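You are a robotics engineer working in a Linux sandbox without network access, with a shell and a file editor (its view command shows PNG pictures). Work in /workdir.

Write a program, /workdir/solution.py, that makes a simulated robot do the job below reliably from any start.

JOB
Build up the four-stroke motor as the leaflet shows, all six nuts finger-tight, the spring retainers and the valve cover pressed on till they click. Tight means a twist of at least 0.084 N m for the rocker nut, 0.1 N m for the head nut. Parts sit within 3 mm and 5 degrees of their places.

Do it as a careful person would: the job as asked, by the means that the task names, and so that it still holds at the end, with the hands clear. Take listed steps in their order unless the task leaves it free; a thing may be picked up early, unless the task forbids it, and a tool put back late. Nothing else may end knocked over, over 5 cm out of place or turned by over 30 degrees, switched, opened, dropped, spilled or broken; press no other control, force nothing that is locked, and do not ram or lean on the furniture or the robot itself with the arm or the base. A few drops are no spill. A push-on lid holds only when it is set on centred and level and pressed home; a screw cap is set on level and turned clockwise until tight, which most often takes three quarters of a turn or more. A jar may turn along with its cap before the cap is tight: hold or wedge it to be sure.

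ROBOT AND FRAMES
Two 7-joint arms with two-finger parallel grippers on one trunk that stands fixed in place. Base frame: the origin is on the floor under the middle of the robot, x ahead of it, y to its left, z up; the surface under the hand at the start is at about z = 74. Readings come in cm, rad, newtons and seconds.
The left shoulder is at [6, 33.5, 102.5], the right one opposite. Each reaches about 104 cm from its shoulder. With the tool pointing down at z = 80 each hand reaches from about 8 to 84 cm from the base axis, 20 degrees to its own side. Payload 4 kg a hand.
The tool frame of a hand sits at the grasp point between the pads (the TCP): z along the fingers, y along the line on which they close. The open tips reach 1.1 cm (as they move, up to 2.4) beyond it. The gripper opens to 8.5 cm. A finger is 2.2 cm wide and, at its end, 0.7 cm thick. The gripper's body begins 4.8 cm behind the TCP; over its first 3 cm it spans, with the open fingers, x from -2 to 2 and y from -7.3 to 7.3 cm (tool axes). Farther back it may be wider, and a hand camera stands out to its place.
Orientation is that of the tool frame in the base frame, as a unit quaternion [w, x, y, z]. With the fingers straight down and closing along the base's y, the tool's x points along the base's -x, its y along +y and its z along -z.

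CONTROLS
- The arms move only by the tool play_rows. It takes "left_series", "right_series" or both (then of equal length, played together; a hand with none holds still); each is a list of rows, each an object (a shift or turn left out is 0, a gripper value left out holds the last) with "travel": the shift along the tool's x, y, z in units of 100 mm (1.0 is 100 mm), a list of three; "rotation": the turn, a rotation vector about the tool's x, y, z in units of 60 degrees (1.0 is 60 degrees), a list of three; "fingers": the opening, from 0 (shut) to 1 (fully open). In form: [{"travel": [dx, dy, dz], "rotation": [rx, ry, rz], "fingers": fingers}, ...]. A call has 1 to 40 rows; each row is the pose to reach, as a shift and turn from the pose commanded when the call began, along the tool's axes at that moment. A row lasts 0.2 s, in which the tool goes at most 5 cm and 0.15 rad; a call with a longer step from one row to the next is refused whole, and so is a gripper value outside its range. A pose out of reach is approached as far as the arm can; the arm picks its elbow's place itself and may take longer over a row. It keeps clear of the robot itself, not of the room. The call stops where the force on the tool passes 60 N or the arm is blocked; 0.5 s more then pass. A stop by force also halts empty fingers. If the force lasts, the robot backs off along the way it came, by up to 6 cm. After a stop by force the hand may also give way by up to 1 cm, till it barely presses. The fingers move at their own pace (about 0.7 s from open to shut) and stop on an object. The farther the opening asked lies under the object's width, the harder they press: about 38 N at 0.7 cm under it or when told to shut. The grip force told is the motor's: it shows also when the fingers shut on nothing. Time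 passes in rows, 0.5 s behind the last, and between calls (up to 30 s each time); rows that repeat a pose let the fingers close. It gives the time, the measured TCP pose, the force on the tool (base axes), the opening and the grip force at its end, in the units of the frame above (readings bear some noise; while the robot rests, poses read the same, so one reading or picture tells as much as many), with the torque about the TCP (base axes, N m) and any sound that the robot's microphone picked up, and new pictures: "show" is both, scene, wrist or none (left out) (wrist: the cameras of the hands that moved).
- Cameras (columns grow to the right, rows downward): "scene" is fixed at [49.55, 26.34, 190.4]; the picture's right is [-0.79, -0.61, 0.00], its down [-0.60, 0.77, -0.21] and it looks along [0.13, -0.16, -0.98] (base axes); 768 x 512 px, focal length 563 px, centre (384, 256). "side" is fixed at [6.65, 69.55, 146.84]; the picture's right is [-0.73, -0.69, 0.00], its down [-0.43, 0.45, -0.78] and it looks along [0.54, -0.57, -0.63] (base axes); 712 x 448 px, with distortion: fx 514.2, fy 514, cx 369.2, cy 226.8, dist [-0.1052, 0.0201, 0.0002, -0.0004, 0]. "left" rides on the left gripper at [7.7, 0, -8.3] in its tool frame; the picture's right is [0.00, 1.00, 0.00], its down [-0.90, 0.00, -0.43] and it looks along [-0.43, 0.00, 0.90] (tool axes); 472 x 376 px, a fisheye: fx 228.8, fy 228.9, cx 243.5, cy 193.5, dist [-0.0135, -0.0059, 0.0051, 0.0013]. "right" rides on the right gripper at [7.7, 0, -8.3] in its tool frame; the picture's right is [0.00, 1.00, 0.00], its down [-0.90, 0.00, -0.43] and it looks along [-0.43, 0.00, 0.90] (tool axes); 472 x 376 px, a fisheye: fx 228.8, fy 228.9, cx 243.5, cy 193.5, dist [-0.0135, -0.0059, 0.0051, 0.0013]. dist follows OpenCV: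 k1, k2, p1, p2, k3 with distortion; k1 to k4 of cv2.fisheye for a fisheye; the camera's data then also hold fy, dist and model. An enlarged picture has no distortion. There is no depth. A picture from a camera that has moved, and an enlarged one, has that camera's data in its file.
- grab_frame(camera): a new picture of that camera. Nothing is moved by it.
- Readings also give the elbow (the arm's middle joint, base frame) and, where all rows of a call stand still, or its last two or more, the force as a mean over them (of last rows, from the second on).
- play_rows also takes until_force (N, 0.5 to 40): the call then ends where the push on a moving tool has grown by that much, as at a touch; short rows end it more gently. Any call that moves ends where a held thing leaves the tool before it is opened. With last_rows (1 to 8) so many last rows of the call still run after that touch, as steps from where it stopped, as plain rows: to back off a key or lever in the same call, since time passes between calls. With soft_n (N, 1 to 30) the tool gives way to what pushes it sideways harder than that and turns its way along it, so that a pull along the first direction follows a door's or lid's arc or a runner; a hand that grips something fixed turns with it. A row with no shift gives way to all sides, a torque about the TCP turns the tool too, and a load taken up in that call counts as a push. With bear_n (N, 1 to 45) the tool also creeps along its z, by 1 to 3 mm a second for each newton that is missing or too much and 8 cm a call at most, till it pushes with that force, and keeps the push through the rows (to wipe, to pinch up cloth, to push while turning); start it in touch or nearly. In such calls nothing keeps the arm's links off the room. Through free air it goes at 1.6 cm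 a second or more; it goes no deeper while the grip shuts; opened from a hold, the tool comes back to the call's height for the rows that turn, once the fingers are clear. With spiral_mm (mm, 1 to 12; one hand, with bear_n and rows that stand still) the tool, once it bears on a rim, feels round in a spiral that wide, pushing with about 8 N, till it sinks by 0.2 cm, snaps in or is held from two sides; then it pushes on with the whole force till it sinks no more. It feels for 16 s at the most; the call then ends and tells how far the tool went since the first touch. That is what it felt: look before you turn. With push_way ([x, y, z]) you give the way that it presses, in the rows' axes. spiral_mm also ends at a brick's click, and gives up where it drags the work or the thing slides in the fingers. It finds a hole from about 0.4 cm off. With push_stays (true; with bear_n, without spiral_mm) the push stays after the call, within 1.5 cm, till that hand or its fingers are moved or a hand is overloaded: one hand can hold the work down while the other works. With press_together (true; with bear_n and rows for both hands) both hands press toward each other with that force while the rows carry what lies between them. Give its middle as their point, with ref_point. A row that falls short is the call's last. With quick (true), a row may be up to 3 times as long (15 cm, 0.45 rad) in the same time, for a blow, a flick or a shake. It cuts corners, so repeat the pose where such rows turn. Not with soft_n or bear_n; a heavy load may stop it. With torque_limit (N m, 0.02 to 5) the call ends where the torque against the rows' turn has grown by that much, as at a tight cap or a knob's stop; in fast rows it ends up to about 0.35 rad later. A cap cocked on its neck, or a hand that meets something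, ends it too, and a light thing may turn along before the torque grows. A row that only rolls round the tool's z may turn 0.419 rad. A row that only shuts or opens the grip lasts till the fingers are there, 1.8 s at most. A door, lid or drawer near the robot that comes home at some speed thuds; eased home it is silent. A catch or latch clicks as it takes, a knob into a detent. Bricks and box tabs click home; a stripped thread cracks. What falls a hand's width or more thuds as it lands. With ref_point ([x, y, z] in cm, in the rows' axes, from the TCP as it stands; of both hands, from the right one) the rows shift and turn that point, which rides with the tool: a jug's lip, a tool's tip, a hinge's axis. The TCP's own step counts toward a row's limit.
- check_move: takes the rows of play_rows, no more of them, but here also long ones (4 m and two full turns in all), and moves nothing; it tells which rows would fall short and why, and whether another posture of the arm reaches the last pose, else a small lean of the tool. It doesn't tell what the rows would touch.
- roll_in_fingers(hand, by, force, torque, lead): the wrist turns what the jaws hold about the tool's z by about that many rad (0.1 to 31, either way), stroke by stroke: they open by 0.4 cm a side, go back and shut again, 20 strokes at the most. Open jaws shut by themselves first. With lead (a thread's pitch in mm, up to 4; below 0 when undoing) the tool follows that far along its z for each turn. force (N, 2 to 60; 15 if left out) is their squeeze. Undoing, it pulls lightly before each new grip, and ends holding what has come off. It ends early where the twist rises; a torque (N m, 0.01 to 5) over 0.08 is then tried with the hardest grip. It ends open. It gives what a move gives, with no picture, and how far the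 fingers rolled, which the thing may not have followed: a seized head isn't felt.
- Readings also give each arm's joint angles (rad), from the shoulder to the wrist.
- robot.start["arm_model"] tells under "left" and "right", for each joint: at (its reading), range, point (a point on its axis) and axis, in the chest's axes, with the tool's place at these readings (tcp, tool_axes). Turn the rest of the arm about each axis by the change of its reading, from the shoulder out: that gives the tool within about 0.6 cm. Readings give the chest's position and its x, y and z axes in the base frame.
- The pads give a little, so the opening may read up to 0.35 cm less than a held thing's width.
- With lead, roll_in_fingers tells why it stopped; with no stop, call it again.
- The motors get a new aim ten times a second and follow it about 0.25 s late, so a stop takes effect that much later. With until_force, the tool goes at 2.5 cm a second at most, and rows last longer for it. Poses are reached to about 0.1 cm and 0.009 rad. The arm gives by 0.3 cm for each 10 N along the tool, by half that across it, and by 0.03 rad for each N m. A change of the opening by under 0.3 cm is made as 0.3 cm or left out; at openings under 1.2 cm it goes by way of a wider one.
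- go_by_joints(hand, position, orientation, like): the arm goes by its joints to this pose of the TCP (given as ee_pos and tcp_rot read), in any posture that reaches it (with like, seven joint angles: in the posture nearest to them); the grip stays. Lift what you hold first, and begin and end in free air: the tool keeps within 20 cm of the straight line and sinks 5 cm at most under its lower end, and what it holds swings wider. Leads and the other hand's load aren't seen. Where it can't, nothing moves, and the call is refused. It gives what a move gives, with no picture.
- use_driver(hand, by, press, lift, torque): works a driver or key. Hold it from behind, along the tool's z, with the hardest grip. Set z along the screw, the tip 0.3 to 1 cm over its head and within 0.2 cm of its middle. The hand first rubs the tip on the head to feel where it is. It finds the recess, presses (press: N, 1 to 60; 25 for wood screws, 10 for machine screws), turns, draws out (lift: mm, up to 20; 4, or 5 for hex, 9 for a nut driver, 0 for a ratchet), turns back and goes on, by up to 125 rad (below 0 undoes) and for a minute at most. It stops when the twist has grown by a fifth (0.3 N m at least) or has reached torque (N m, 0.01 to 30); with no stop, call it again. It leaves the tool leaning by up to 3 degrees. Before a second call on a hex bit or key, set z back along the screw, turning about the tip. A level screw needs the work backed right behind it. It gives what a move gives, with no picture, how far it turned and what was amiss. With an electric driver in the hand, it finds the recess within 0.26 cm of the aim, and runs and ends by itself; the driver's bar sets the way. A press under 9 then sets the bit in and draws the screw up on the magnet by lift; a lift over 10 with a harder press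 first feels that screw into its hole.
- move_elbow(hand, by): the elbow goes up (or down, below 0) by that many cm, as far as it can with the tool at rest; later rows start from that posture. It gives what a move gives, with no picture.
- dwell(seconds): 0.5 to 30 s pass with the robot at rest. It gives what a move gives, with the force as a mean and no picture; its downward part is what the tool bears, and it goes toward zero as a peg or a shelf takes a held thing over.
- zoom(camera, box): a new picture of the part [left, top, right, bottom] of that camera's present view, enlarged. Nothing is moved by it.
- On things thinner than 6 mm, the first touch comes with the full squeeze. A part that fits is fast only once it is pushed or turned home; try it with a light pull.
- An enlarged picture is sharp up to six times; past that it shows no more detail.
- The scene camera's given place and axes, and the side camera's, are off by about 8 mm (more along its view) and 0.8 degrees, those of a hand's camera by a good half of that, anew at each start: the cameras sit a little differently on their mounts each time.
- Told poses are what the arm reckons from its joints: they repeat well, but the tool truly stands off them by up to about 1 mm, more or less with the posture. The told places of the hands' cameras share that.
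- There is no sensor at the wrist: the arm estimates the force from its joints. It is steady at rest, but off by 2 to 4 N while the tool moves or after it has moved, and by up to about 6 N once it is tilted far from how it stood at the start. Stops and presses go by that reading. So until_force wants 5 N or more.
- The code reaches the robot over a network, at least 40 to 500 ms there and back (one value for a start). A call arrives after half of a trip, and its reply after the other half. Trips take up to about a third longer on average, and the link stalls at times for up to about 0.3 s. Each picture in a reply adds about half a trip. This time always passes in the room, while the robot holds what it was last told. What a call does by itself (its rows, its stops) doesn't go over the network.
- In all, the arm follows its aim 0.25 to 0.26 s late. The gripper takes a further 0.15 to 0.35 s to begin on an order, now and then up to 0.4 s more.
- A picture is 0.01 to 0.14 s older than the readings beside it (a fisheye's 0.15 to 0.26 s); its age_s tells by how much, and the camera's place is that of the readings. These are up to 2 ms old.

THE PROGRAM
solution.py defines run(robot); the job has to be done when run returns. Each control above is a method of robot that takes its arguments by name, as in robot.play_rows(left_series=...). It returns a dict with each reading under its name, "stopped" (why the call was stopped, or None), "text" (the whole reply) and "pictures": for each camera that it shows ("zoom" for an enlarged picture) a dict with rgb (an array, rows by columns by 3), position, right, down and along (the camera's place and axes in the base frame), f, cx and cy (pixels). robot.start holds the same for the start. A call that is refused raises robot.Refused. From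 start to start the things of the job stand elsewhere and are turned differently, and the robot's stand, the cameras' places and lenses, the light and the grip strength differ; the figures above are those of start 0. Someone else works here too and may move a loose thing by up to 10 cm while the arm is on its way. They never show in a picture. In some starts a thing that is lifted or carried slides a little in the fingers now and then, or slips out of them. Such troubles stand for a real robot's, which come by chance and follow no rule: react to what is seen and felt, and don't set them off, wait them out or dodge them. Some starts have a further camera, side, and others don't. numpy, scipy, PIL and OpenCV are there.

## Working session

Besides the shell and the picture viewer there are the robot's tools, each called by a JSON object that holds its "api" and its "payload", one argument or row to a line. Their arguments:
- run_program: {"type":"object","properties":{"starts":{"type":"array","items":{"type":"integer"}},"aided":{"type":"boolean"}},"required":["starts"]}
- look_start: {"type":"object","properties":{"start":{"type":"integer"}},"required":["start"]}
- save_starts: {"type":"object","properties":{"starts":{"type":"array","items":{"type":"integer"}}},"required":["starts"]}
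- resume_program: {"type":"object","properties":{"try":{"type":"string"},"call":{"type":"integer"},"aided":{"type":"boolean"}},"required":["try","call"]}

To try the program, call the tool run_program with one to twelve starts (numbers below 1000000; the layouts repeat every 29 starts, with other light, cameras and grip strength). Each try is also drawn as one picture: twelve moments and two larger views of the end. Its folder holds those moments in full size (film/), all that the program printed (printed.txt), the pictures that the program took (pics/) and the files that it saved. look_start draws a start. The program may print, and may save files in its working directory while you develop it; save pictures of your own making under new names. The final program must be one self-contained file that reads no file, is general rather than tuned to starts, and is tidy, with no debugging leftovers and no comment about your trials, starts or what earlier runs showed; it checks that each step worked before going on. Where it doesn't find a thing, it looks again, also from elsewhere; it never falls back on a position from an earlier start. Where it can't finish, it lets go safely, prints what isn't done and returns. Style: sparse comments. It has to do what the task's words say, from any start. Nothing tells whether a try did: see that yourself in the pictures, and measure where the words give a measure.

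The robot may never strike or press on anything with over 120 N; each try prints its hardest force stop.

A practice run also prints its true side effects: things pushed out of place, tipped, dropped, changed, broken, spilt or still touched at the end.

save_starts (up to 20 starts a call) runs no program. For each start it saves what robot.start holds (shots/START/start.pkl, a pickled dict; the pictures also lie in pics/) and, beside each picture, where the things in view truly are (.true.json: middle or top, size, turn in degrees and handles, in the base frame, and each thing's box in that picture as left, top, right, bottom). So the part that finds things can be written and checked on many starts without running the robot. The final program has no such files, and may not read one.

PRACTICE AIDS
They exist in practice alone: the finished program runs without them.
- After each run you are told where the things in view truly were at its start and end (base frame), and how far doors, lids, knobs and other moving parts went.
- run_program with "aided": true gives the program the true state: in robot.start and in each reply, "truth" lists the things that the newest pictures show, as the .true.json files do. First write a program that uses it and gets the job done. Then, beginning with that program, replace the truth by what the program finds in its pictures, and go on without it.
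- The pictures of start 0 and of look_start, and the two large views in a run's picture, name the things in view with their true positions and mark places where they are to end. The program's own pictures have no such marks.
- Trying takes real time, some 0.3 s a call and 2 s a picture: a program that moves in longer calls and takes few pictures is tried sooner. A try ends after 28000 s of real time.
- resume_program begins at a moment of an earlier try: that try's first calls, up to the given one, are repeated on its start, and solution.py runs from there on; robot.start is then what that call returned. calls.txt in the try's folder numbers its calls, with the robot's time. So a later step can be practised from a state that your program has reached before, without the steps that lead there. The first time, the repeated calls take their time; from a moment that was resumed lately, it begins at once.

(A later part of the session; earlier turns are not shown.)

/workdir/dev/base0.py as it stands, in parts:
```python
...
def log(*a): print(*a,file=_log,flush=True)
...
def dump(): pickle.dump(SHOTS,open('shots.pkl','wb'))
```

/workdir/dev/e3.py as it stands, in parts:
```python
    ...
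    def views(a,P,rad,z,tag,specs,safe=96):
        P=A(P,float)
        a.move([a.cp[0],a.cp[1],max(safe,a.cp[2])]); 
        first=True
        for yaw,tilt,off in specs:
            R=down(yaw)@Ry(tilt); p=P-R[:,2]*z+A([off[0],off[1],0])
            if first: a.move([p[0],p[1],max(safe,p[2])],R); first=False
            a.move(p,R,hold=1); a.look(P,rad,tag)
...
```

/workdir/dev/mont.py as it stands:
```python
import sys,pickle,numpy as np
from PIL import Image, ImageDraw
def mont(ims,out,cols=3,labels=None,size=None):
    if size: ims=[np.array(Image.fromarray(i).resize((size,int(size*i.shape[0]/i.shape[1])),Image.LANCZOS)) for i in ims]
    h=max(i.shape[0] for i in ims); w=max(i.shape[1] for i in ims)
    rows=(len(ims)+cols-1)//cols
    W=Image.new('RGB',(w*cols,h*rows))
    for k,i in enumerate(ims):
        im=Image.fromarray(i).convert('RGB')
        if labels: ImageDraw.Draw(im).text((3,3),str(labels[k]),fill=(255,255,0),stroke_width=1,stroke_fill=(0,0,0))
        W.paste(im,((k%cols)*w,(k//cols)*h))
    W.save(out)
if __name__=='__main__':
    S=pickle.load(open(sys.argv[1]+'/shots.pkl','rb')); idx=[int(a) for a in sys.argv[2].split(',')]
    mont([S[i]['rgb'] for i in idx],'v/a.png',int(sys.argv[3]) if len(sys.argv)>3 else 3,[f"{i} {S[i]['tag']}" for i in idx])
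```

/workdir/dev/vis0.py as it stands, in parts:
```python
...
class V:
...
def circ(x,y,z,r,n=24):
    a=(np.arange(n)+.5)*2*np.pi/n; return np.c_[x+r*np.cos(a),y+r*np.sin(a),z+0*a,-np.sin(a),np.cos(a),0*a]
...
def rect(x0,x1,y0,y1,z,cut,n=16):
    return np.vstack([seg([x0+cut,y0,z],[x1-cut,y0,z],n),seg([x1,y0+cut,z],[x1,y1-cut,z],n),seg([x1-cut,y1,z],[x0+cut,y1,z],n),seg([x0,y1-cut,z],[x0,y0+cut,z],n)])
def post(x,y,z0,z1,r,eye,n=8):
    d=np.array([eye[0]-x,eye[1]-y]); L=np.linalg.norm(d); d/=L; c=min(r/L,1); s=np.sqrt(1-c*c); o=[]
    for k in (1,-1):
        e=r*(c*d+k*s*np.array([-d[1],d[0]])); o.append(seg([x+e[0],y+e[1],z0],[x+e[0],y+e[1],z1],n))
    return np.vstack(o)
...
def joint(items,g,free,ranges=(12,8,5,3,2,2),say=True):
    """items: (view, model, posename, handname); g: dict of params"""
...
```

```bash
cd /workdir; python3 - <<'E'
import re
for l in open('runs/006_start0/log.txt'):
    m=re.search(r'err \[(.*?)\]',l)
    if m and max(abs(float(x)) for x in m.group(1).split())>0.15: print(l[:200].strip())
E
python3 dev/mont.py runs/006_start0 1,9,10,12,15,18,43,44,45,46,47,48 4 | head -20
```

```text
left t 9.9 n 6 real 2.0 p [64.58  6.94 96.47] err [-1.557 -0.06  -0.105] [-0.002 -0.116 -0.002] f [0.8 0.  1.2] w 8.52 0.0 q [ 0.38   1.232 -0.459  0.023  0.375  2.059  2.719] None
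left t 12.4 n 4 real 1.7 p [56.41 14.   96.14] err [-1.59  0.   -1.06] [-0.004 -0.116 -0.002] f [-0.5 -1.5 -0.1] w 8.52 0.1 q [ 0.04   0.607 -0.585  1.407  0.415  1.136  2.459] None
left t 15.5 n 12 real 2.0 p [60.15  2.83 95.99] err [-1.557 -0.043 -0.585] [-0.002 -0.115 -0.002] f [1.9 0.  0.2] w 8.52 0.0 q [ 0.627  0.887 -0.101  0.812  0.393  1.543  0.901] None
left t 18.8 n 13 real 3.0 p [55.7   7.69 95.32] err [-1.547  0.013 -1.031] [-0.004 -0.119  0.004] f [ 1.3 -2.2  2.3] w 8.52 0.2 q [ 0.754  0.422  0.241  1.763  0.187  0.55  -0.555] None
left t 20.4 n 4 real 1.2 p [60.4   2.94 96.66] err [-1.6  -0.06 -0.54] [ 0.002 -0.114  0.001] f [ 0.5 -0.4 -0.3] w 8.52 0.0 q [ 0.579  0.735  0.106  1.037 -0.016  1.272 -0.361] None
left t 23.5 n 12 real 3.2 p [60.78 11.11 96.06] err [-1.513 -0.017 -0.515] [-0.002 -0.115  0.001] f [-0.9 -0.2  0.6] w 8.52 0.0 q [-0.003  0.66  -0.438  1.314  0.01   1.03   1.326] None
left t 24.4 n 1 real 0.7 p [60.78 11.11 96.06] err [-1.513 -0.017 -0.515] [-0.001 -0.115  0.002] f [-0.8 -0.2  0.7] w 8.52 0.0 q [-0.003  0.66  -0.438  1.314  0.01   1.03   1.326] None
left t 27.1 n 11 real 2.3 p [50.13 23.34 94.18] err [-1.47 -0.06 -1.82] [ 0.    -0.114 -0.002] f [ 0.2  0.3 -0.5] w 8.52 0.0 q [-0.286  0.475 -0.742  1.749  0.438  0.963  2.524] None
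left t 28.4 n 3 real 1.1 p [50.88 23.39 88.26] err [-0.72 -0.01 -1.74] [ 0.    -0.114  0.002] f [ 1.  -1.1  0.8] w 8.52 0.0 q [-0.232  0.572 -0.672  1.815  0.534  0.82   2.44 ] None
left t 32.2 n 5 real 3.7 p [45.3  23.36 86.16] err [-0.547 -0.04  -2.371] [ 0.001 -0.116  0.004] f [ 0.3 -1.8  1. ] w 8.52 0.0 q [ 0.271  0.38  -0.194  2.499  2.32   0.438  0.435] None
left t 35.6 n 12 real 2.7 p [50.68 19.8  87.68] err [-0.669 -0.063 -1.784] [-0.001 -0.114  0.002] f [1.7 0.9 1.7] w 8.52 0.0 q [ 0.387  0.583 -0.166  1.717  0.518  0.953  0.766] None
left t 38.7 n 12 real 2.4 p [54.43 22.91 88.13] err [-0.681  0.01  -1.334] [ 0.001 -0.117  0.002] f [0.4 0.  2. ] w 8.52 0.0 q [ 0.236  0.721  0.056  1.365 -0.031  1.241 -0.042] None
left t 41.8 n 12 real 2.4 p [52.36 27.86 87.5 ] err [-0.676  0.013 -1.553] [-0.005 -0.114  0.006] f [ 0.7 -1.3  3. ] w 8.52 0.1 q [ 0.     0.602  0.211  1.709 -0.593  1.014 -0.698] None
left t 45.1 n 13 real 2.3 p [46.37 24.01 86.8 ] err [-0.604 -0.049 -2.253] [-0.003 -0.114 -0.003] f [0.2 1.3 1.6] w 8.52 0.0 q [ 0.449  0.323  0.216  2.4   -0.005 -0.082 -0.108] None
left t 48.2 n 12 real 2.4 p [51.35 27.99 87.38] err [-0.581 -0.071 -1.673] [-0.002 -0.117  0.001] f [-0.9 -0.8  2. ] w 8.52 0.0 q [-0.876  0.967 -1.272  1.808  0.698  0.883  1.096] None
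left t 49.3 n 2 real 0.8 p [50.49 28.06 94.33] err [-1.441 -0.001 -1.67 ] [ 0.002 -0.118  0.002] f [-0.3  0.8  0.4] w 8.52 0.0 q [-0.932  0.867 -1.388  1.749  0.583  1.021  1.126] None
left t 52.4 n 12 real 2.1 p [60.43 27.53 95.37] err [-1.456 -0.053 -0.63 ] [ 0.    -0.117  0.002] f [0.6 0.2 1.3] w 8.52 0.0 q [-0.356  0.62  -1.002  2.122  1.852  0.988  0.969] None
left t 53.8 n 4 real 1.4 p [61.72 27.55 83.77] err [-0.166 -0.033 -0.51 ] [ 0.    -0.117  0.002] f [1.3 0.3 2.6] w 8.52 0.1 q [-0.241  0.937 -0.852  2.162  2.192  1.169  0.695] None
left t 57.7 n 9 real 3.7 p [72.54 30.99 87.72] err [-0.548 -0.058  0.756] [-0.002 -0.118 -0.   ] f [-0.1 -0.1 -0.3] w 8.52 0.1 q [-0.028  1.358 -1.07   0.065  0.958  1.918  2.791] None
left t 60.6 n 11 real 2.2 p [69.11 33.58 87.33] err [-0.486  0.035  0.366] [-0.006 -0.116  0.001] f [ 0.4 -1.1  0.7] w 8.52 0.0 q [-0.578  1.089 -1.052  1.131  0.637  1.157  1.288] None
left t 61.9 n 3 real 1.0 p [68.07 33.54 96.34] err [-1.526 -0.005  0.34 ] [-0.005 -0.119 -0.001] f [ 0.9 -0.3 -0.4] w 8.52 0.1 q [-0.574  0.974 -1.089  1.04   0.56   1.321  1.302] None
left t 64.2 n 9 real 1.8 p [58.45 42.18 95.18] err [-1.51 -0.03 -0.82] [ 0.002 -0.112  0.   ] f [ 0.  -1.6  0.2] w 8.52 0.1 q [-0.74   0.564 -1.03   1.948  1.339  0.813  1.463] None
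left t 65.4 n 3 real 1.1 p [59.14 42.15 89.46] err [-0.82  -0.06  -0.826] [-0.    -0.112  0.002] f [0.5 0.1 1.8] w 8.52 0.0 q [-0.642  0.663 -0.908  2.002  1.552  0.775  1.246] None
left t 68.2 n 7 real 2.0 p [67.88 48.29 91.51] err [-1.035 -0.046  0.135] [-0.004 -0.115  0.002] f [-0.6 -0.8 -0.1] w 8.52 0.1 q [-0.457  1.223 -1.059  0.421  0.806  1.841  2.608] None
left t 71.2 n 12 real 2.3 p [66.21 42.22 91.45] err [-1.012 -0.018  0.075] [-0.001 -0.116  0.002] f [-0.1 -0.2  1.3] w 8.52 0.3 q [-0.284  0.904 -0.632  1.058  0.759  1.41   0.796] None
left t 74.3 n 12 real 2.6 p [64.42 46.   91.84] err [-1.08  0.   -0.16] [ 0.001 -0.117  0.003] f [-0.5 -0.3  0.1] w 8.52 0.0 q [-0.487  0.761 -0.496  1.244  0.36   1.103 -0.274] None
left t 75.2 n 1 real 0.7 p [63.98 46.06 95.78] err [-1.52  0.06 -0.22] [ 0.001 -0.119  0.001] f [-0.2  0.3  0.7] w 8.52 0.0 q [-0.49   0.716 -0.504  1.194  0.335  1.192 -0.251] None
left t 77.3 n 8 real 1.7 p [53.64 46.31 94.55] err [-1.46  0.01 -1.45] [-0.003 -0.119 -0.003] f [2.4 0.5 1.3] w 8.52 0.2 q [-0.806  0.588 -0.812  1.597  0.468  1.037  0.632] None
left t 78.9 n 5 real 1.8 p [55.33 46.26 80.22] err [ 0.23 -0.04 -1.28] [-0.003 -0.117 -0.003] f [-1.8 -1.4  0.1] w 8.52 0.1 q [-0.686  0.812 -0.646  1.712  0.667  0.724  0.469] None
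left t 80.4 n 4 real 1.0 p [53.32 48.14 79.4 ] err [ 0.23  -0.001 -1.547] [-0.    -0.116  0.004] f [ 1.2 -1.8  0.2] w 8.52 0.0 q [-1.143  0.935 -0.878  1.922  0.649  0.36   0.754] None
left t 83.9 n 14 real 2.3 p [53.08 43.87 79.08] err [ 0.318 -0.023 -1.563] [-0.004 -0.112 -0.002] f [ 0.1 -1.7  1.1] w 8.52 0.1 q [-0.274  0.712 -0.358  2.217  1.998  0.613  0.449] None
left t 86.5 n 5 real 1.9 p [55.29 46.31 80.18] err [ 0.19  0.01 -1.32] [ 0.002 -0.117 -0.002] f [-0.9  0.8  1.8] w 8.52 0.1 q [-0.757  0.864 -0.787  1.71   0.817  0.792  1.951] None
left t 88.0 n 4 real 1.1 p [53.64 46.3  94.69] err [-1.46  0.   -1.31] [ 0.005 -0.12  -0.002] f [ 0.1 -0.7 -0.3] w 8.52 0.1 q [-0.881  0.648 -0.974  1.593  0.595  1.089  2.124] None
left t 90.6 n 10 real 1.9 p [47.    9.86 93.82] err [-1.4  -0.04 -2.18] [-0.002 -0.114  0.002] f [-0.8 -0.5  1.9] w 8.52 0.1 q [-0.105  0.663 -1.07   1.672  0.733  1.14   1.976] None
left t 92.1 n 5 real 1.5 p [48.59  9.86 79.73] err [ 0.19 -0.04 -2.07] [-0.002 -0.116  0.004] f [-0.7 -1.3  3.1] w 8.52 0.0 q [ 0.002  0.876 -0.866  1.791  0.991  0.864  1.782] None
left t 94.4 n 5 real 2.0 p [45.43  9.87 78.53] err [ 0.386 -0.03  -2.413] [-0.002 -0.114 -0.   ] f [-1.3 -0.7  1.2] w 8.52 0.0 q [ 0.384  0.803 -0.599  2.279  1.962  0.89   0.517] None
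left t 97.5 n 9 real 2.4 p [52.11  9.8  79.34] err [ 0.354 -0.1   -1.603] [-0.007 -0.113 -0.002] f [-2.3 -0.5  1.1] w 8.52 0.0 q [ 0.007  1.215 -0.963  1.103  0.648  1.494  2.314] None
left t 99.8 n 8 real 1.9 p [43.13 30.02 97.4 ] err [-1.87  0.02 -2.6 ] [-0.002 -0.114 -0.002] f [ 1.6 -0.3  2. ] w 8.52 0.0 q [-0.901  0.499 -1.389  1.915  0.611  1.096  2.428] None
left t 101.2 n 4 real 1.3 p [43.18 29.97 97.36] err [-1.82 -0.03 -2.64] [ 0.004 -0.116 -0.002] f [-1.2  1.4  0.1] w 8.52 0.1 q [-0.892  0.496 -1.384  1.916  0.616  1.094  2.419] None
left t 103.2 n 4 real 1.3 p [43.18 29.97 97.36] err [-1.82 -0.03 -2.64] [ 0.004 -0.116 -0.002] f [-1.1  1.6  0.3] w 5.04 0.0 q [-0.894  0.496 -1.384  1.916  0.616  1.094  2.421] None
left t 105.5 n 4 real 1.7 p [43.18 29.97 97.37] err [-1.82 -0.03 -2.63] [ 0.004 -0.116 -0.002] f [-1.2  1.6  0.3] w 2.04 0.0 q [-0.894  0.496 -1.384  1.916  0.616  1.094  2.421] None
left t 107.6 n 4 real 1.5 p [43.18 29.97 97.36] err [-1.82 -0.03 -2.64] [ 0.004 -0.116 -0.002] f [-1.   1.6  0.2] w 0.0 28.0 q [-0.894  0.496 -1.384  1.916  0.616  1.093  2.421] None
left t 109.7 n 4 real 1.3 p [43.18 29.97 97.36] err [-1.82 -0.03 -2.64] [ 0.004 -0.116 -0.002] f [-1.3  1.5  0.2] w 2.0 0.0 q [-0.894  0.496 -1.384  1.916  0.616  1.093  2.421] None
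right t 135.3 n 5 real 1.6 p [ 40.97 -25.62  80.69] err [ 0.726 -0.02   0.147] [0.    0.103 0.006] f [-0.4 -0.1  0.6] w 8.52 0.1 q [ 0.909  0.565  0.833  2.527  1.021 -0.375  1.848] None
right t 138.4 n 12 real 1.8 p [ 44.14 -22.86  80.64] err [ 0.733  0.021 -0.207] [-0.004  0.1    0.004] f [-0.9  0.3  0.3] w 8.52 0.1 q [0.696 0.717 0.29  1.812 0.185 0.881 1.077] None
right t 141.7 n 13 real 1.9 p [ 44.33 -25.7   81.23] err [ 0.73 -0.1  -0.17] [-0.001  0.104 -0.005] f [-1.5  1.   1.6] w 8.52 0.0 q [ 0.524  0.632  0.51   1.929 -0.424  0.798  0.374] None
right t 145.0 n 13 real 2.0 p [ 44.53 -28.98  80.4 ] err [ 0.693 -0.032 -0.143] [-0.001  0.1    0.003] f [0.8 1.4 0.2] w 8.52 0.1 q [-0.403  0.731 -0.223  1.881 -0.422  0.831  2.171] None
right t 146.2 n 3 real 0.8 p [ 45.42 -28.95  89.8 ] err [ 1.583 -0.002 -0.2  ] [-0.001  0.097 -0.001] f [ 1.3 -1.4  0.5] w 8.52 0.0 q [-0.382  0.557 -0.201  1.785 -0.403  1.079  2.059] None
right t 149.4 n 12 real 2.4 p [ 41.83 -11.3   90.08] err [1.63 0.   0.08] [0.    0.104 0.004] f [-0.1 -0.7  0.9] w 8.52 0.0 q [ 0.195  0.531 -0.456  1.723  0.194  1.03   2.431] None
right t 150.7 n 4 real 0.9 p [ 40.93 -11.35  81.73] err [ 0.73 -0.05  0.13] [0.    0.104 0.002] f [-0.3  0.3  0.2] w 8.52 0.1 q [ 0.236  0.656 -0.414  1.841  0.271  0.792  2.363] None
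right t 152.7 n 5 real 1.2 p [ 37.54 -11.33  81.28] err [ 0.696 -0.03   0.537] [-0.     0.099  0.002] f [-0.2 -0.4  0.5] w 8.52 0.0 q [1.225 0.518 0.52  2.363 0.85  0.047 1.497] None
right t 155.8 n 12 real 2.3 p [40.69 -8.59 81.21] err [ 0.683 -0.009  0.163] [-0.     0.104  0.001] f [-0.4  1.2  1.1] w 8.52 0.0 q [0.981 0.803 0.337 1.59  0.017 1.096 0.949] None
right t 159.1 n 13 real 1.9 p [ 40.96 -11.33  81.73] err [ 0.76 -0.03  0.13] [-0.001  0.1    0.001] f [-1.1  1.   2.5] w 8.52 0.2 q [ 0.906  0.661  0.583  1.869 -0.517  0.864  0.103] None
right t 162.3 n 13 real 1.7 p [ 41.13 -14.74  80.9 ] err [ 0.693 -0.092  0.157] [0.    0.104 0.004] f [0.1 0.2 0.9] w 8.52 0.1 q [-0.061  0.663 -0.206  2.035 -0.668  0.649  2.091] None
right t 163.8 n 4 real 0.8 p [ 42.65 -14.76  96.11] err [ 2.213 -0.112  0.11 ] [-0.004  0.099  0.003] f [ 2.  -0.5 -0.3] w 8.52 0.1 q [-0.03   0.379 -0.154  1.829 -0.518  1.075  1.787] None
right t 166.4 n 10 real 1.4 p [65.72 -2.54 93.72] err [ 2.087 -0.033 -2.28 ] [-0.006  0.103  0.002] f [-0.7 -0.8 -0.3] w 8.52 0.0 q [0.639 0.911 0.01  0.843 0.368 1.333 1.847] None
right t 167.8 n 4 real 1.1 p [64.98 -2.44 84.63] err [ 1.347  0.067 -1.676] [ 0.008  0.088 -0.002] f [0.7 0.2 8.2] w 8.56 1.2 q [0.665 0.96  0.051 1.042 0.368 1.082 1.747] None
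right t 170.4 n 6 real 1.5 p [69.71 -5.96 84.33] err [-0.722  1.198 -3.011] [-0.097 -0.046  0.003] f [ 0.4 -1.2  0.9] w 8.52 0.1 q [ 0.372  1.384 -0.145  0.042  0.086  1.82   2.15 ] None
right t 172.8 n 8 real 1.3 p [67.54 -4.56 84.35] err [-0.76  1.14 -3.25] [-0.099 -0.042  0.007] f [-0.5 -0.3  0.4] w 8.52 0.1 q [0.489 1.087 0.03  0.703 0.082 1.36  1.155] None
right t 174.0 n 3 real 0.7 p [67.02 -3.5  94.7 ] err [-1.28  2.2  -3.3 ] [-0.098 -0.043  0.01 ] f [-0.5 -0.5 -0.7] w 8.52 0.0 q [0.503 1.052 0.026 0.447 0.084 1.648 1.168] None
right t 175.2 n 3 real 0.7 p [68.81 -6.18 95.01] err [-3.097  4.693 -2.99 ] [ 0.059 -0.036  0.009] f [-1.3  1.4  1.4] w 8.52 0.1 q [0.511 1.236 0.11  0.051 0.145 1.911 1.216] None
right t 176.5 n 3 real 1.0 p [68.95 -5.92 90.39] err [-2.957  4.953 -2.985] [ 0.059 -0.036  0.009] f [-0.7  0.8  0.9] w 8.52 0.1 q [0.529 1.173 0.115 0.344 0.134 1.686 1.175] None
right t 179.4 n 11 real 1.6 p [61.58 -8.43 88.15] err [-2.873  5.    -3.405] [ 0.054 -0.037  0.008] f [-0.5  0.9 -0.3] w 8.52 0.0 q [0.752 0.632 0.208 1.78  0.859 0.37  1.562] None
right t 181.5 n 6 real 1.2 p [ 69.25 -10.06  90.74] err [-2.95  4.94 -3.26] [ 0.057 -0.038  0.008] f [-0.9  0.5  0.6] w 8.52 0.1 q [ 0.194  1.    -0.424  0.752  0.323  1.381  2.475] None
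right t 184.4 n 7 real 1.5 p [ 41.97 -10.46  93.72] err [-3.03  4.54 -4.28] [ 0.05  -0.036  0.01 ] f [ 0.5 -0.1  0.5] w 8.52 0.1 q [ 0.101  0.421 -0.602  1.789  0.264  0.953  2.347] None
right t 185.8 n 4 real 0.7 p [ 41.97 -10.46  93.73] err [-3.03  4.54 -4.27] [ 0.052 -0.036  0.008] f [ 0.5 -0.2  0.5] w 8.52 0.1 q [ 0.101  0.421 -0.602  1.789  0.264  0.953  2.347] None
right t 187.8 n 4 real 1.0 p [ 41.97 -10.46  93.72] err [-3.03  4.54 -4.28] [ 0.052 -0.036  0.01 ] f [ 0.4 -0.2  0.5] w 5.04 0.1 q [ 0.101  0.421 -0.602  1.789  0.264  0.953  2.347] None
right t 189.9 n 4 real 1.0 p [ 41.97 -10.46  93.72] err [-3.03  4.54 -4.28] [ 0.052 -0.036  0.01 ] f [ 0.5 -0.2  0.5] w 2.0 0.1 q [ 0.101  0.421 -0.602  1.789  0.264  0.953  2.347] None
right t 191.8 n 4 real 1.2 p [ 41.97 -10.46  93.72] err [-3.03  4.54 -4.28] [ 0.052 -0.036  0.01 ] f [ 0.4 -0.2  0.5] w 0.0 28.3 q [ 0.101  0.421 -0.602  1.789  0.264  0.953  2.347] None
right t 193.5 n 1 real 1.0 p [ 41.97 -10.46  93.72] err [-3.03  4.54 -4.28] [ 0.052 -0.036  0.01 ] f [ 0.5 -0.2  0.4] w 8.52 0.1 q [ 0.101  0.421 -0.602  1.789  0.264  0.953  2.347] None
left t 196.4 n 12 real 1.6 p [48.76 11.95 93.04] err [-1.24 -0.05 -1.96] [-0.003 -0.113  0.003] f [ 1.7 -0.2  0.7] w 2.0 0.0 q [ 0.026  0.543 -0.7    1.676  0.489  0.993  0.67 ] None
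left t 199.4 n 12 real 1.9 p [48.77 11.99 93.07] err [-1.23 -0.01 -1.93] [-0.004 -0.116  0.008] f [-0.2 -1.  -1. ] w 2.0 0.0 q [ 0.265  0.463 -0.318  1.688  0.244  0.925 -0.689] None
right t 201.4 n 3 real 1.0 p [47.11 -7.16 88.17] err [-2.89  4.84 -3.83] [ 0.052 -0.034  0.013] f [-0.5  0.6  0.4] w 8.52 0.0 q [ 0.155  0.637 -0.609  1.665  0.421  0.911  2.642] None
right t 203.9 n 6 real 1.3 p [47.19 -7.14 88.12] err [-2.81  4.86 -3.88] [ 0.053 -0.037  0.007] f [ 1.2 -1.2  0.7] w 8.52 0.2 q [-0.562  1.026 -1.286  1.918  0.716  0.571  3.053] None
left t 204.7 n 1 real 0.5 p [48.76 12.02 93.05] err [-1.24  0.02 -1.95] [-0.006 -0.114  0.004] f [0.5 0.  0.3] w 2.0 0.0 q [ 0.265  0.463 -0.318  1.688  0.246  0.923 -0.686] None
right t 205.4 n 1 real 0.5 p [47.19 -7.15 88.12] err [-2.81  4.85 -3.88] [ 0.053 -0.037  0.007] f [ 1.2 -1.1  0.7] w 8.52 0.2 q [-0.562  1.026 -1.286  1.918  0.716  0.571  3.053] None
left t 208.5 n 12 real 1.5 p [48.75 12.01 93.03] err [-1.25  0.01 -1.97] [-0.003 -0.116  0.001] f [-0.2 -0.5  1.1] w 2.0 0.0 q [ 0.03   0.536 -0.691  1.682  0.483  0.983  0.677] None
right t 209.3 n 1 real 0.7 p [47.13 -7.06 88.1 ] err [-2.87  4.94 -3.9 ] [ 0.053 -0.037  0.007] f [1.9 0.1 0.2] w 8.52 0.0 q [-0.56   1.025 -1.286  1.92   0.716  0.569  3.051] None
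left t 210.2 n 1 real 0.4 p [48.77 11.99 93.04] err [-1.26 -0.01 -1.96] [-0.004 -0.117  0.004] f [0.2 0.2 0.7] w 2.0 0.0 q [ 0.03   0.538 -0.691  1.681  0.483  0.984  0.677] None
left t 211.0 n 1 real 0.5 p [48.76 11.98 93.04] err [-1.3  -0.02 -1.96] [-0.004 -0.117  0.004] f [0.1 0.1 0.8] w 2.0 0.0 q [ 0.03   0.538 -0.691  1.681  0.483  0.984  0.677] None
left t 211.7 n 1 real 0.5 p [48.76 11.98 93.04] err [-1.33 -0.02 -1.96] [-0.004 -0.117  0.004] f [0.1 0.2 0.8] w 2.0 0.0 q [ 0.03   0.538 -0.691  1.681  0.483  0.984  0.677] None
left t 212.5 n 1 real 0.4 p [48.86 12.03 93.05] err [-1.26  0.03 -1.95] [-0.004 -0.117  0.004] f [-1.  -0.2  0.7] w 2.0 0.0 q [ 0.028  0.538 -0.691  1.679  0.483  0.984  0.679] None
left t 213.3 n 1 real 0.4 p [48.85 12.03 93.04] err [-1.27 -0.02 -1.96] [-0.004 -0.117  0.004] f [-1.2 -0.1  1. ] w 2.0 0.1 q [ 0.028  0.538 -0.691  1.679  0.483  0.984  0.679] None
left t 214.0 n 1 real 0.4 p [48.85 12.03 93.05] err [-1.27 -0.07 -1.95] [-0.004 -0.117  0.004] f [-1.3 -0.2  0.8] w 2.0 0.1 q [ 0.028  0.538 -0.691  1.679  0.483  0.984  0.679] None
left t 214.8 n 1 real 0.4 p [48.87 12.18 93.04] err [-1.25  0.03 -1.96] [-0.004 -0.117  0.004] f [0.4 0.6 0.3] w 2.0 0.0 q [ 0.023  0.536 -0.691  1.681  0.482  0.984  0.682] None
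left t 215.6 n 1 real 0.4 p [48.86 12.16 92.72] err [-1.26  0.01 -1.98] [-0.004 -0.117  0.004] f [-1.1 -0.5  1.1] w 2.0 0.1 q [ 0.026  0.541 -0.688  1.686  0.487  0.976  0.679] None
left t 216.4 n 1 real 0.4 p [48.89 12.15 92.49] err [-1.23 -0.   -1.91] [-0.004 -0.117  0.004] f [-0.7  0.3 -0.1] w 2.0 0.1 q [ 0.028  0.545 -0.686  1.688  0.489  0.97   0.675] None
left t 217.1 n 1 real 0.4 p [48.88 12.13 92.14] err [-1.24 -0.02 -1.96] [-0.003 -0.116  0.004] f [0.7 0.5 0.6] w 2.0 0.1 q [ 0.031  0.55  -0.682  1.693  0.494  0.962  0.672] None
left t 217.9 n 1 real 0.4 p [48.9  12.14 92.16] err [-1.12 -0.01 -1.94] [-0.004 -0.117  0.004] f [0.8 0.6 0.7] w 2.0 0.2 q [ 0.031  0.548 -0.682  1.693  0.494  0.962  0.672] None
left t 218.7 n 1 real 0.4 p [48.82 12.08 92.16] err [-1.2   0.03 -1.94] [-0.004 -0.117  0.004] f [ 1.7 -0.1  0.4] w 2.0 0.0 q [ 0.033  0.548 -0.682  1.695  0.494  0.962  0.67 ] None
```

View /workdir/v/a.png

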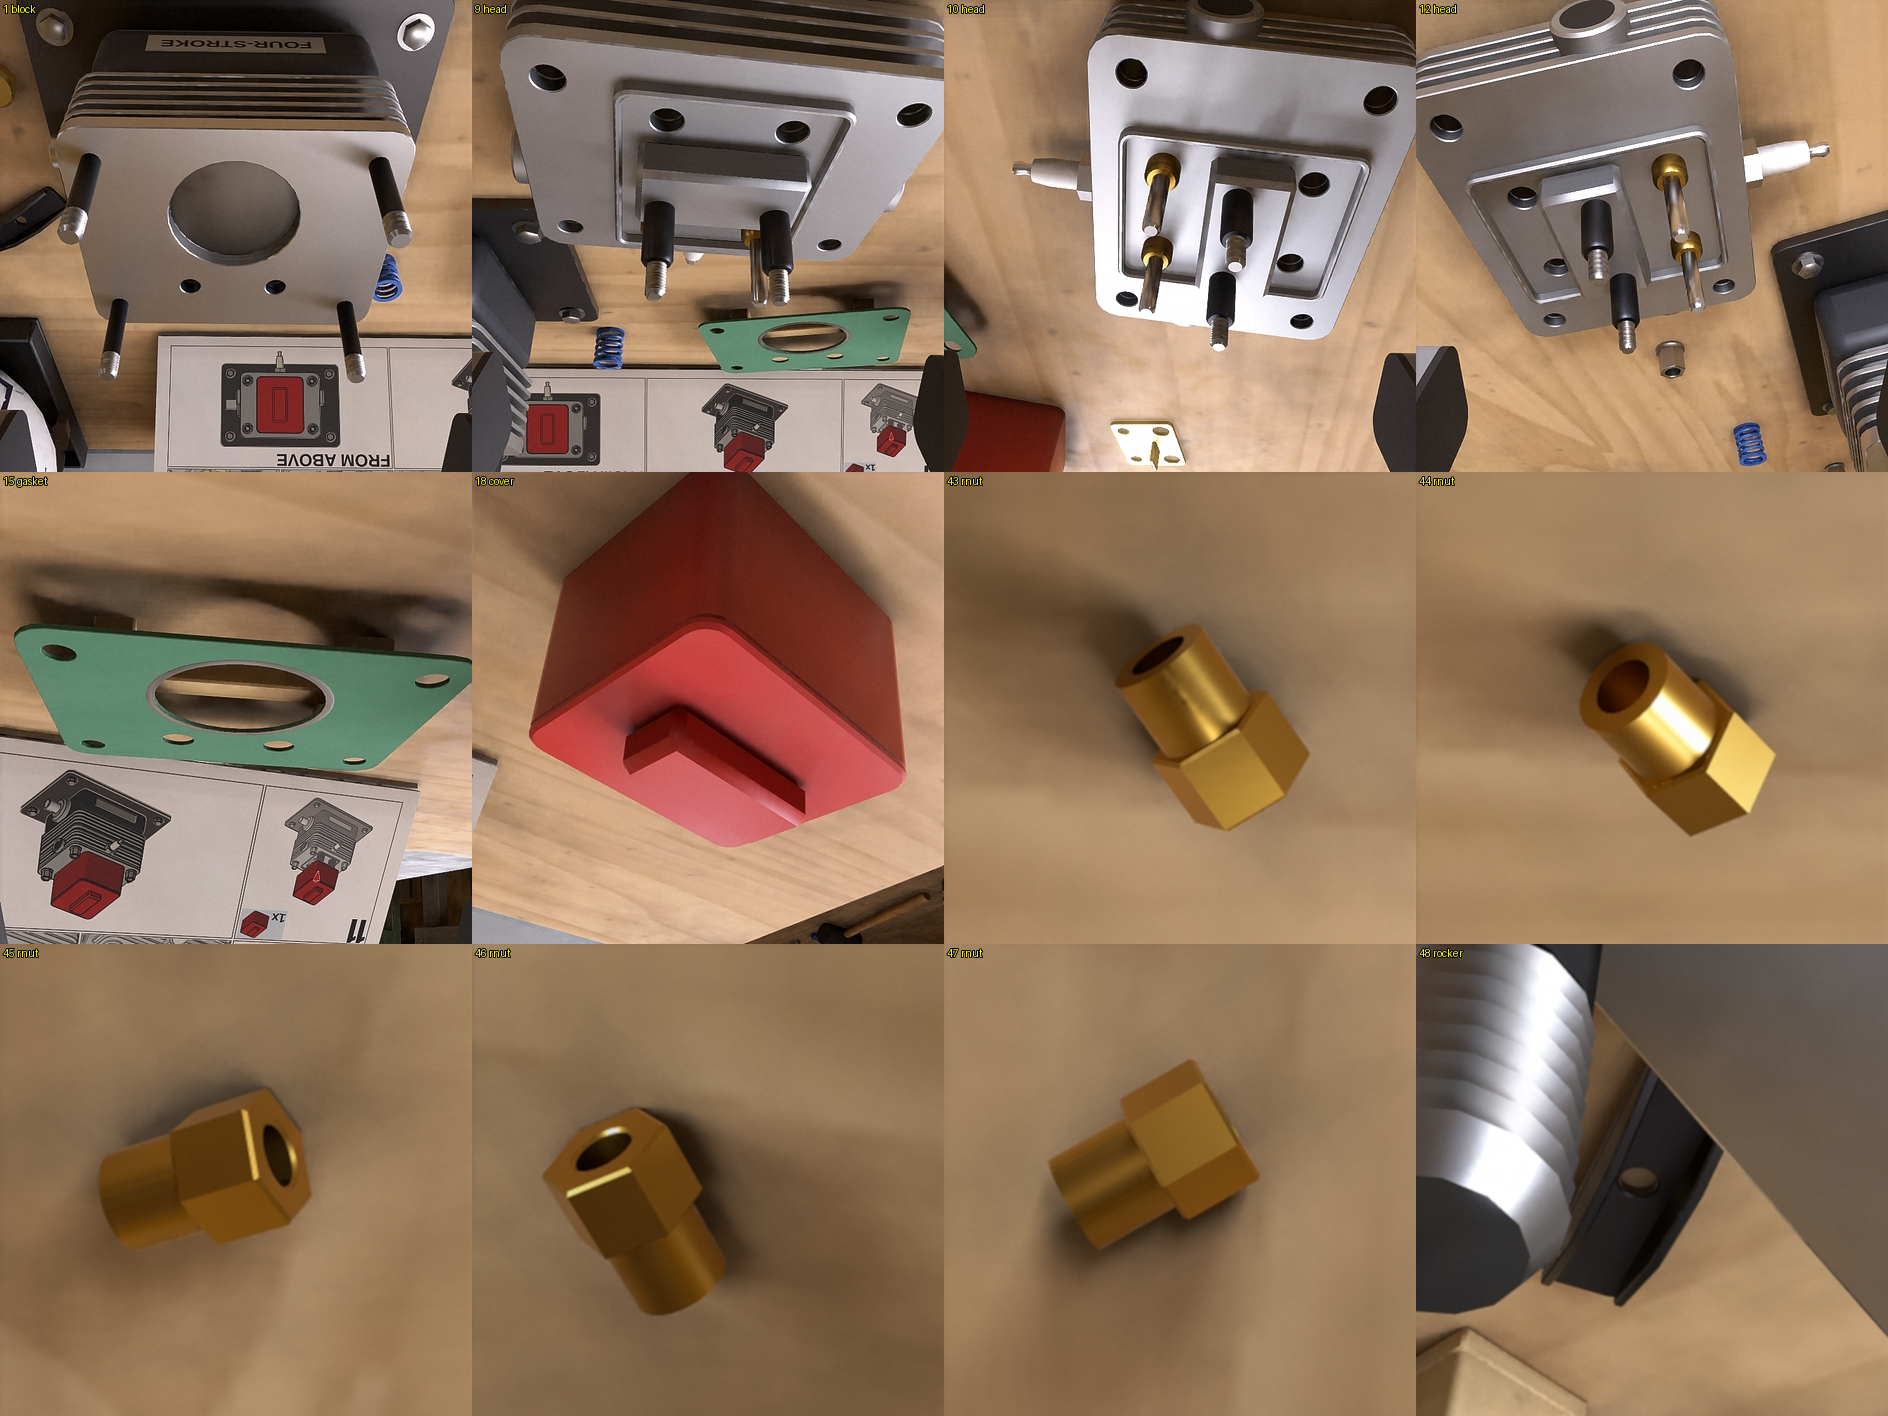

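```bash
cd /workdir
cat > dev/m3.py <<'E'
import sys; sys.path.insert(0,'dev')
from vis0 import *; from mont import mont
S=[V(c) for c in pickle.load(open('runs/006_start0/shots.pkl','rb'))]
S0=[V(c) for c in pickle.load(open('runs/004_start0/shots.pkl','rb'))]
def gasket(g,eye):
    return np.vstack([rect(-g['gw'],g['gw'],-g['gh'],g['gh'],0,1.2)]+[circ(a*g['sx'],b*g['sy'],0,g['ghr'],12) for a in (1,-1) for b in (1,-1)]+[circ(a*g['rx'],g['ry'],0,g['grr'],12) for a in (1,-1)])
def block(g,eye):
    return np.vstack([rect(-g['bw'],g['bw'],-g['bh'],g['bh'],0,1.4)]+[circ(a*g['rx'],g['ry'],0,g['brr'],12) for a in (1,-1)]+[circ(0,g['by'],0,g['bbr'],40)]+[post(a*g['sx'],b*g['sy'],0.3,2.6,g['sr'],eye) for a in (1,-1) for b in (1,-1)]+[circ(a*g['sx'],b*g['sy'],g['sh'],g['str'],10) for a in (1,-1) for b in (1,-1)])
def head(g,eye):
    E=[rect(-g['hw'],g['hw'],-g['hh'],g['hh'],0,1.4)]+[circ(a*g['sx'],b*g['sy'],0,g['hhr'],12) for a in (1,-1) for b in (1,-1)]+[circ(a*g['rx'],g['ry'],0,g['hrr'],12) for a in (1,-1)]
    for a in (1,-1):
        E+=[post(a*g['rx'],g['ky'],1.5,2.9,g['kr'],eye),post(a*g['rx'],g['ky'],3.4,4.0,g['kr2'],eye,4),circ(a*g['rx'],g['ky'],g['kh'],g['ktr'],10),post(a*g['rx'],g['vy'],1.2,3.3,g['vr'],eye),circ(a*g['rx'],g['vy'],g['vh'],g['vtr'],10)]
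    return np.vstack(E)
if __name__=='__main__':
    g=pickle.load(open('v/g.pkl','rb')); h=[-0.259,0.186,-0.011,-0.013,0.004,0.003]; g.update({'L%d'%i:h[i] for i in range(6)}); g.update(Ga=np.radians(-77),Ba=np.radians(-89.8),sh=3.8,str=.27)
    g.update(Hx=49.86,Hy=23.6,Hz=77.1,Ha=np.radians(82.5),hw=6.4,hh=5.2,hhr=.46,hrr=.46,ky=0,kr=.42,kr2=.3,kh=4.4,ktr=.2,vy=-2.6,vr=.25,vh=3.7,vtr=.2)
    LL=['L%d'%i for i in range(6)]
    it=[(S0[i],gasket,'G','L') for i in (7,8)]+[(S[i],gasket,'G','L') for i in (16,17)]+[(S0[i],block,'B','L') for i in range(4)]+[(S[i],block,'B','L') for i in range(8)]
    ims=joint(it,g,['Gx','Gy','Ga','Bx','By','Bz','Ba','sh']+LL,ranges=(10,8,5,3))
    ih=[(S0[i],head,'H','L') for i in (4,5,6)]+[(S[i],head,'H','L') for i in range(8,15)]
    joint(ih,g,['Hx','Hy','Hz','Ha'],ranges=(10,8,5,3))
    joint(ih,g,['Hx','Hy','Hz','Ha','hw','hh','hhr','hrr','ky','kr','kr2','kh','ktr','vy','vr','vh','vtr'],ranges=(8,6,4,3))
    ims=joint(it+ih,g,['Gx','Gy','Gz','Ga','Bx','By','Bz','Ba','sx','sy','rx','ry','by','bw','bh','brr','bbr','sr','sh','str','Hx','Hy','Hz','Ha','hw','hh','hhr','hrr','ky','kr','kr2','kh','ktr','vy','vr','vh','vtr']+LL,ranges=(3,2,2))
    pickle.dump(g,open('v/g2.pkl','wb'))
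    mont([ims[i] for i in (9,20,21,23)],'v/a.png',2,size=600)
    for i in range(8): 
        gg=dict(g); joint([(S[i],block,'B','L')],gg,['Bx','By','Bz','Ba'],ranges=(3,2),say=False); print(np.array([gg[k]-g[k] for k in ('Bx','By','Bz','Ba')]),end=' ')
E
python3 dev/m3.py
```

```text
median res 0.45938445904781156 3283
{'Gx': 69.643, 'Gy': 29.916, 'Ga': -1.343, 'Bx': 61.997, 'By': 6.949, 'Bz': 83.213, 'Ba': -1.563, 'sh': 4.107, 'L0': -0.282, 'L1': 0.066, 'L2': 0.145, 'L3': -0.0142, 'L4': 0.0073, 'L5': -0.0135}
median res 0.9468376352605103 2452
{'Hx': 49.857, 'Hy': 23.559, 'Hz': 77.0, 'Ha': 1.458}
median res 0.5719056427373446 2534
{'Hx': 49.858, 'Hy': 23.562, 'Hz': 76.983, 'Ha': 1.458, 'hw': 6.414, 'hh': 5.204, 'hhr': 0.478, 'hrr': 0.51, 'ky': -0.0079, 'kr': 0.498, 'kr2': 0.306, 'kh': 4.557, 'ktr': 0.217, 'vy': -2.616, 'vr': 0.296, 'vh': 3.462, 'vtr': 0.222}
median res 0.43042570496294863 5629
{'Gx': 69.647, 'Gy': 29.92, 'Gz': 75.746, 'Ga': -1.346, 'Bx': 62.001, 'By': 6.944, 'Bz': 83.173, 'Ba': -1.566, 'sx': 5.225, 'sy': 3.815, 'rx': 1.908, 'ry': 2.609, 'by': -1.3, 'bw': 6.412, 'bh': 5.186, 'brr': 0.467, 'bbr': 2.619, 'sr': 0.373, 'sh': 4.103, 'str': 0.3, 'Hx': 49.865, 'Hy': 23.567, 'Hz': 76.949, 'Ha': 1.456, 'hw': 6.422, 'hh': 5.195, 'hhr': 0.48, 'hrr': 0.513, 'ky': -0.0028, 'kr': 0.498, 'kr2': 0.302, 'kh': 4.568, 'ktr': 0.218, 'vy': -2.611, 'vr': 0.298, 'vh': 3.472, 'vtr': 0.23, 'L0': -0.284, 'L1': 0.072, 'L2': 0.173, 'L3': -0.0133, 'L4': 0.0071, 'L5': -0.0106}
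[-0.001 -0.009  0.01   0.   ] [ 0.043 -0.109  0.034 -0.   ] [0.005 0.016 0.036 0.   ] [ 0.021 -0.031 -0.069  0.   ] [-0.012  0.052 -0.049 -0.001] [ 0.022  0.048  0.038 -0.002] [-0.004 -0.029 -0.006 -0.   ] [ 0.008 -0.014 -0.005  0.001] 
```

View /workdir/v/a.png

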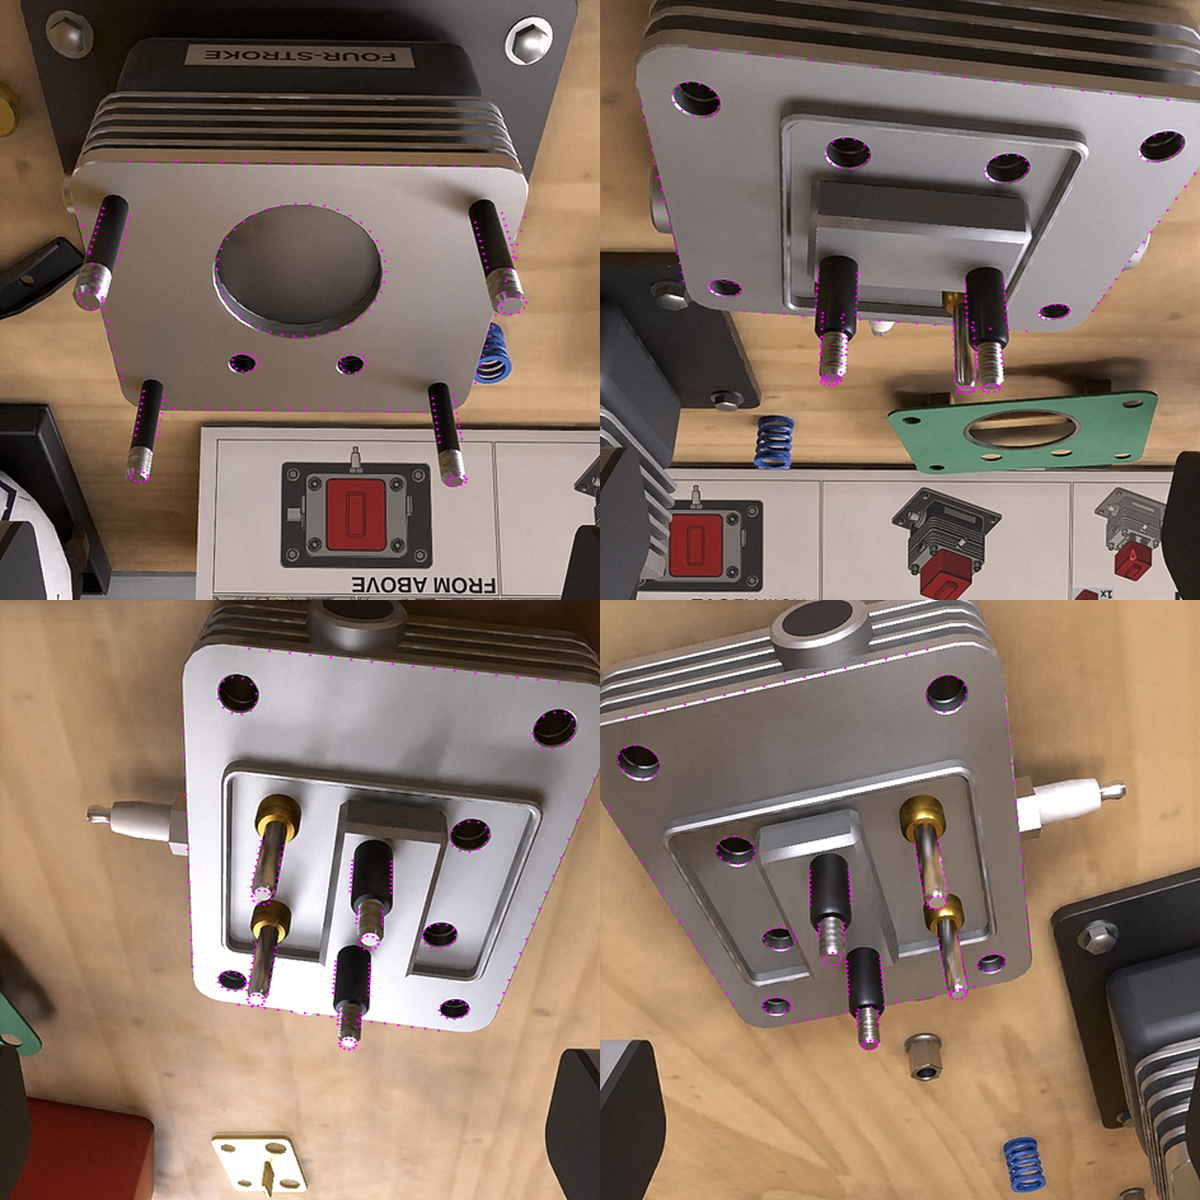

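```bash
cd /workdir
cat > dev/m4.py <<'E'
import sys; sys.path.insert(0,'dev')
from m3 import *
g=pickle.load(open('v/g2.pkl','rb')); g.update(sx=5.2,sy=3.8,rx=1.9,ry=2.6,vy=-2.6,ky=0,hw=6.4,hh=5.2,bw=6.4,bh=5.2)
def perview(idx,model,pn,SS=S):
    out=[]
    for i in idx:
        gg=dict(g); joint([(SS[i],model,pn,'L')],gg,[pn+k for k in 'xyza'],ranges=(4,3,2),say=False)
        for k in 'xyza': g[f'{pn}{i}{k}']=gg[pn+k]
        out.append(f'{pn}{i}')
    return out
def near(E,eye,c):  # points on the camera's side of centre c
    return E[((E[:,:2]-c)@(eye[:2]-c))>0]
def head2(g,eye):
    E=[rect(-g['px'],g['px'],g['py0'],g['py1'],g['pz'],.3,10),rect(-g['qx'],g['qx'],-g['qy'],g['qy'],g['qz'],.5,12)]
    for a in (1,-1):
        E+=[near(circ(a*1.9,0,g['kz'],.48,16),eye,[a*1.9,0]),near(circ(a*1.9,0,g['pz'],.5,16),eye,[a*1.9,0]),near(circ(a*1.9,-2.6,0,g['ur'],16),eye,[a*1.9,-2.6]),circ(a*1.9,-2.6,g['uz'],g['ur2'],16)]
    return np.vstack(E)
g.update(px=2.7,py0=-.9,py1=1.5,pz=1.2,qx=3.35,qy=4.05,qz=.3,kz=3.1,ur=.6,uz=.8,ur2=.55)
idx=range(8,15); P=perview(idx,head,'H')
ims=joint([(S[i],head2,p,'L') for i,p in zip(idx,P)],g,'px py0 py1 pz qx qy qz kz ur uz ur2'.split(),ranges=(10,7,5,3,2))
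out=[ims[1],ims[4]]
def base(g,eye): return np.vstack([rect(-g['fx'],g['fx'],-g['fy'],g['fy'],g['fz'],1,16)])
g.update(fx=9.3,fy=6.6,fz=-8.6); idx=range(8); P=perview(idx,block,'B')
ims=joint([(S[i],base,p,'L') for i,p in zip(idx,P)],g,'fx fy fz'.split(),ranges=(12,7,5,3,2)); out+=[ims[4]]
def plate(g,eye):
    return np.vstack([rect(-g['tx'],g['tx'],g['ty0'],g['ty1'],0,.5,12)]+[circ(a*1.9,0,0,g['tr0'],16) for a in (1,-1)]+[circ(a*1.9,2.6,0,g['tr1'],16) for a in (1,-1)]+[rect(-g['bx'],g['bx'],g['by0'],g['by1'],g['bz'],.05,4)])
g.update(tx=2.8,ty0=-.9,ty1=3.4,tr0=.58,tr1=.42,bx=.7,by0=1.1,by1=1.4,bz=1.45,Px=55.1-1.25*np.sin(np.radians(82)),Py=46.3-1.25*np.cos(np.radians(82)),Pz=74.25,Pa=np.radians(-82))
it=[(S[i],plate,'P','L') for i in range(22,26)]+[(S0[i],plate,'P','L') for i in (9,10,11)]
joint(it,g,['Px','Py','Pz','Pa'],ranges=(14,10,7,5))
ims=joint(it,g,'Px Py Pz Pa tx ty0 ty1 tr0 tr1 bx by0 by1 bz'.split(),ranges=(10,7,5,3)); out+=[ims[0],ims[5]]
print([tri([S[18],S[19]],[(0,0),(0,0)])][0:0])
mont(out+[S[19].rgb,S[20].rgb,S[21].rgb,S[16].rgb],'v/a.png',3,size=472)
pickle.dump(g,open('v/g3.pkl','wb'))
E
python3 dev/m4.py
```

```text
median res 0.3171894677909411 983
{'px': 2.672, 'py0': -0.997, 'py1': 1.606, 'pz': 1.444, 'qx': 3.294, 'qy': 3.992, 'qz': 0.482, 'kz': 2.178, 'ur': 0.588, 'uz': 0.86, 'ur2': 0.487}
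median res 0.5718657546511637 209
{'fx': 8.762, 'fy': 6.608, 'fz': -8.475}
median res 1.0243915418070666 735
{'Px': 53.916, 'Py': 46.1, 'Pz': 74.217, 'Pa': -1.423}
median res 0.7806702184116387 751
{'Px': 53.914, 'Py': 46.1, 'Pz': 74.218, 'Pa': -1.423, 'tx': 2.792, 'ty0': -0.873, 'ty1': 3.391, 'tr0': 0.584, 'tr1': 0.412, 'bx': 0.603, 'by0': 0.911, 'by1': 1.303, 'bz': 1.356}
[]
```

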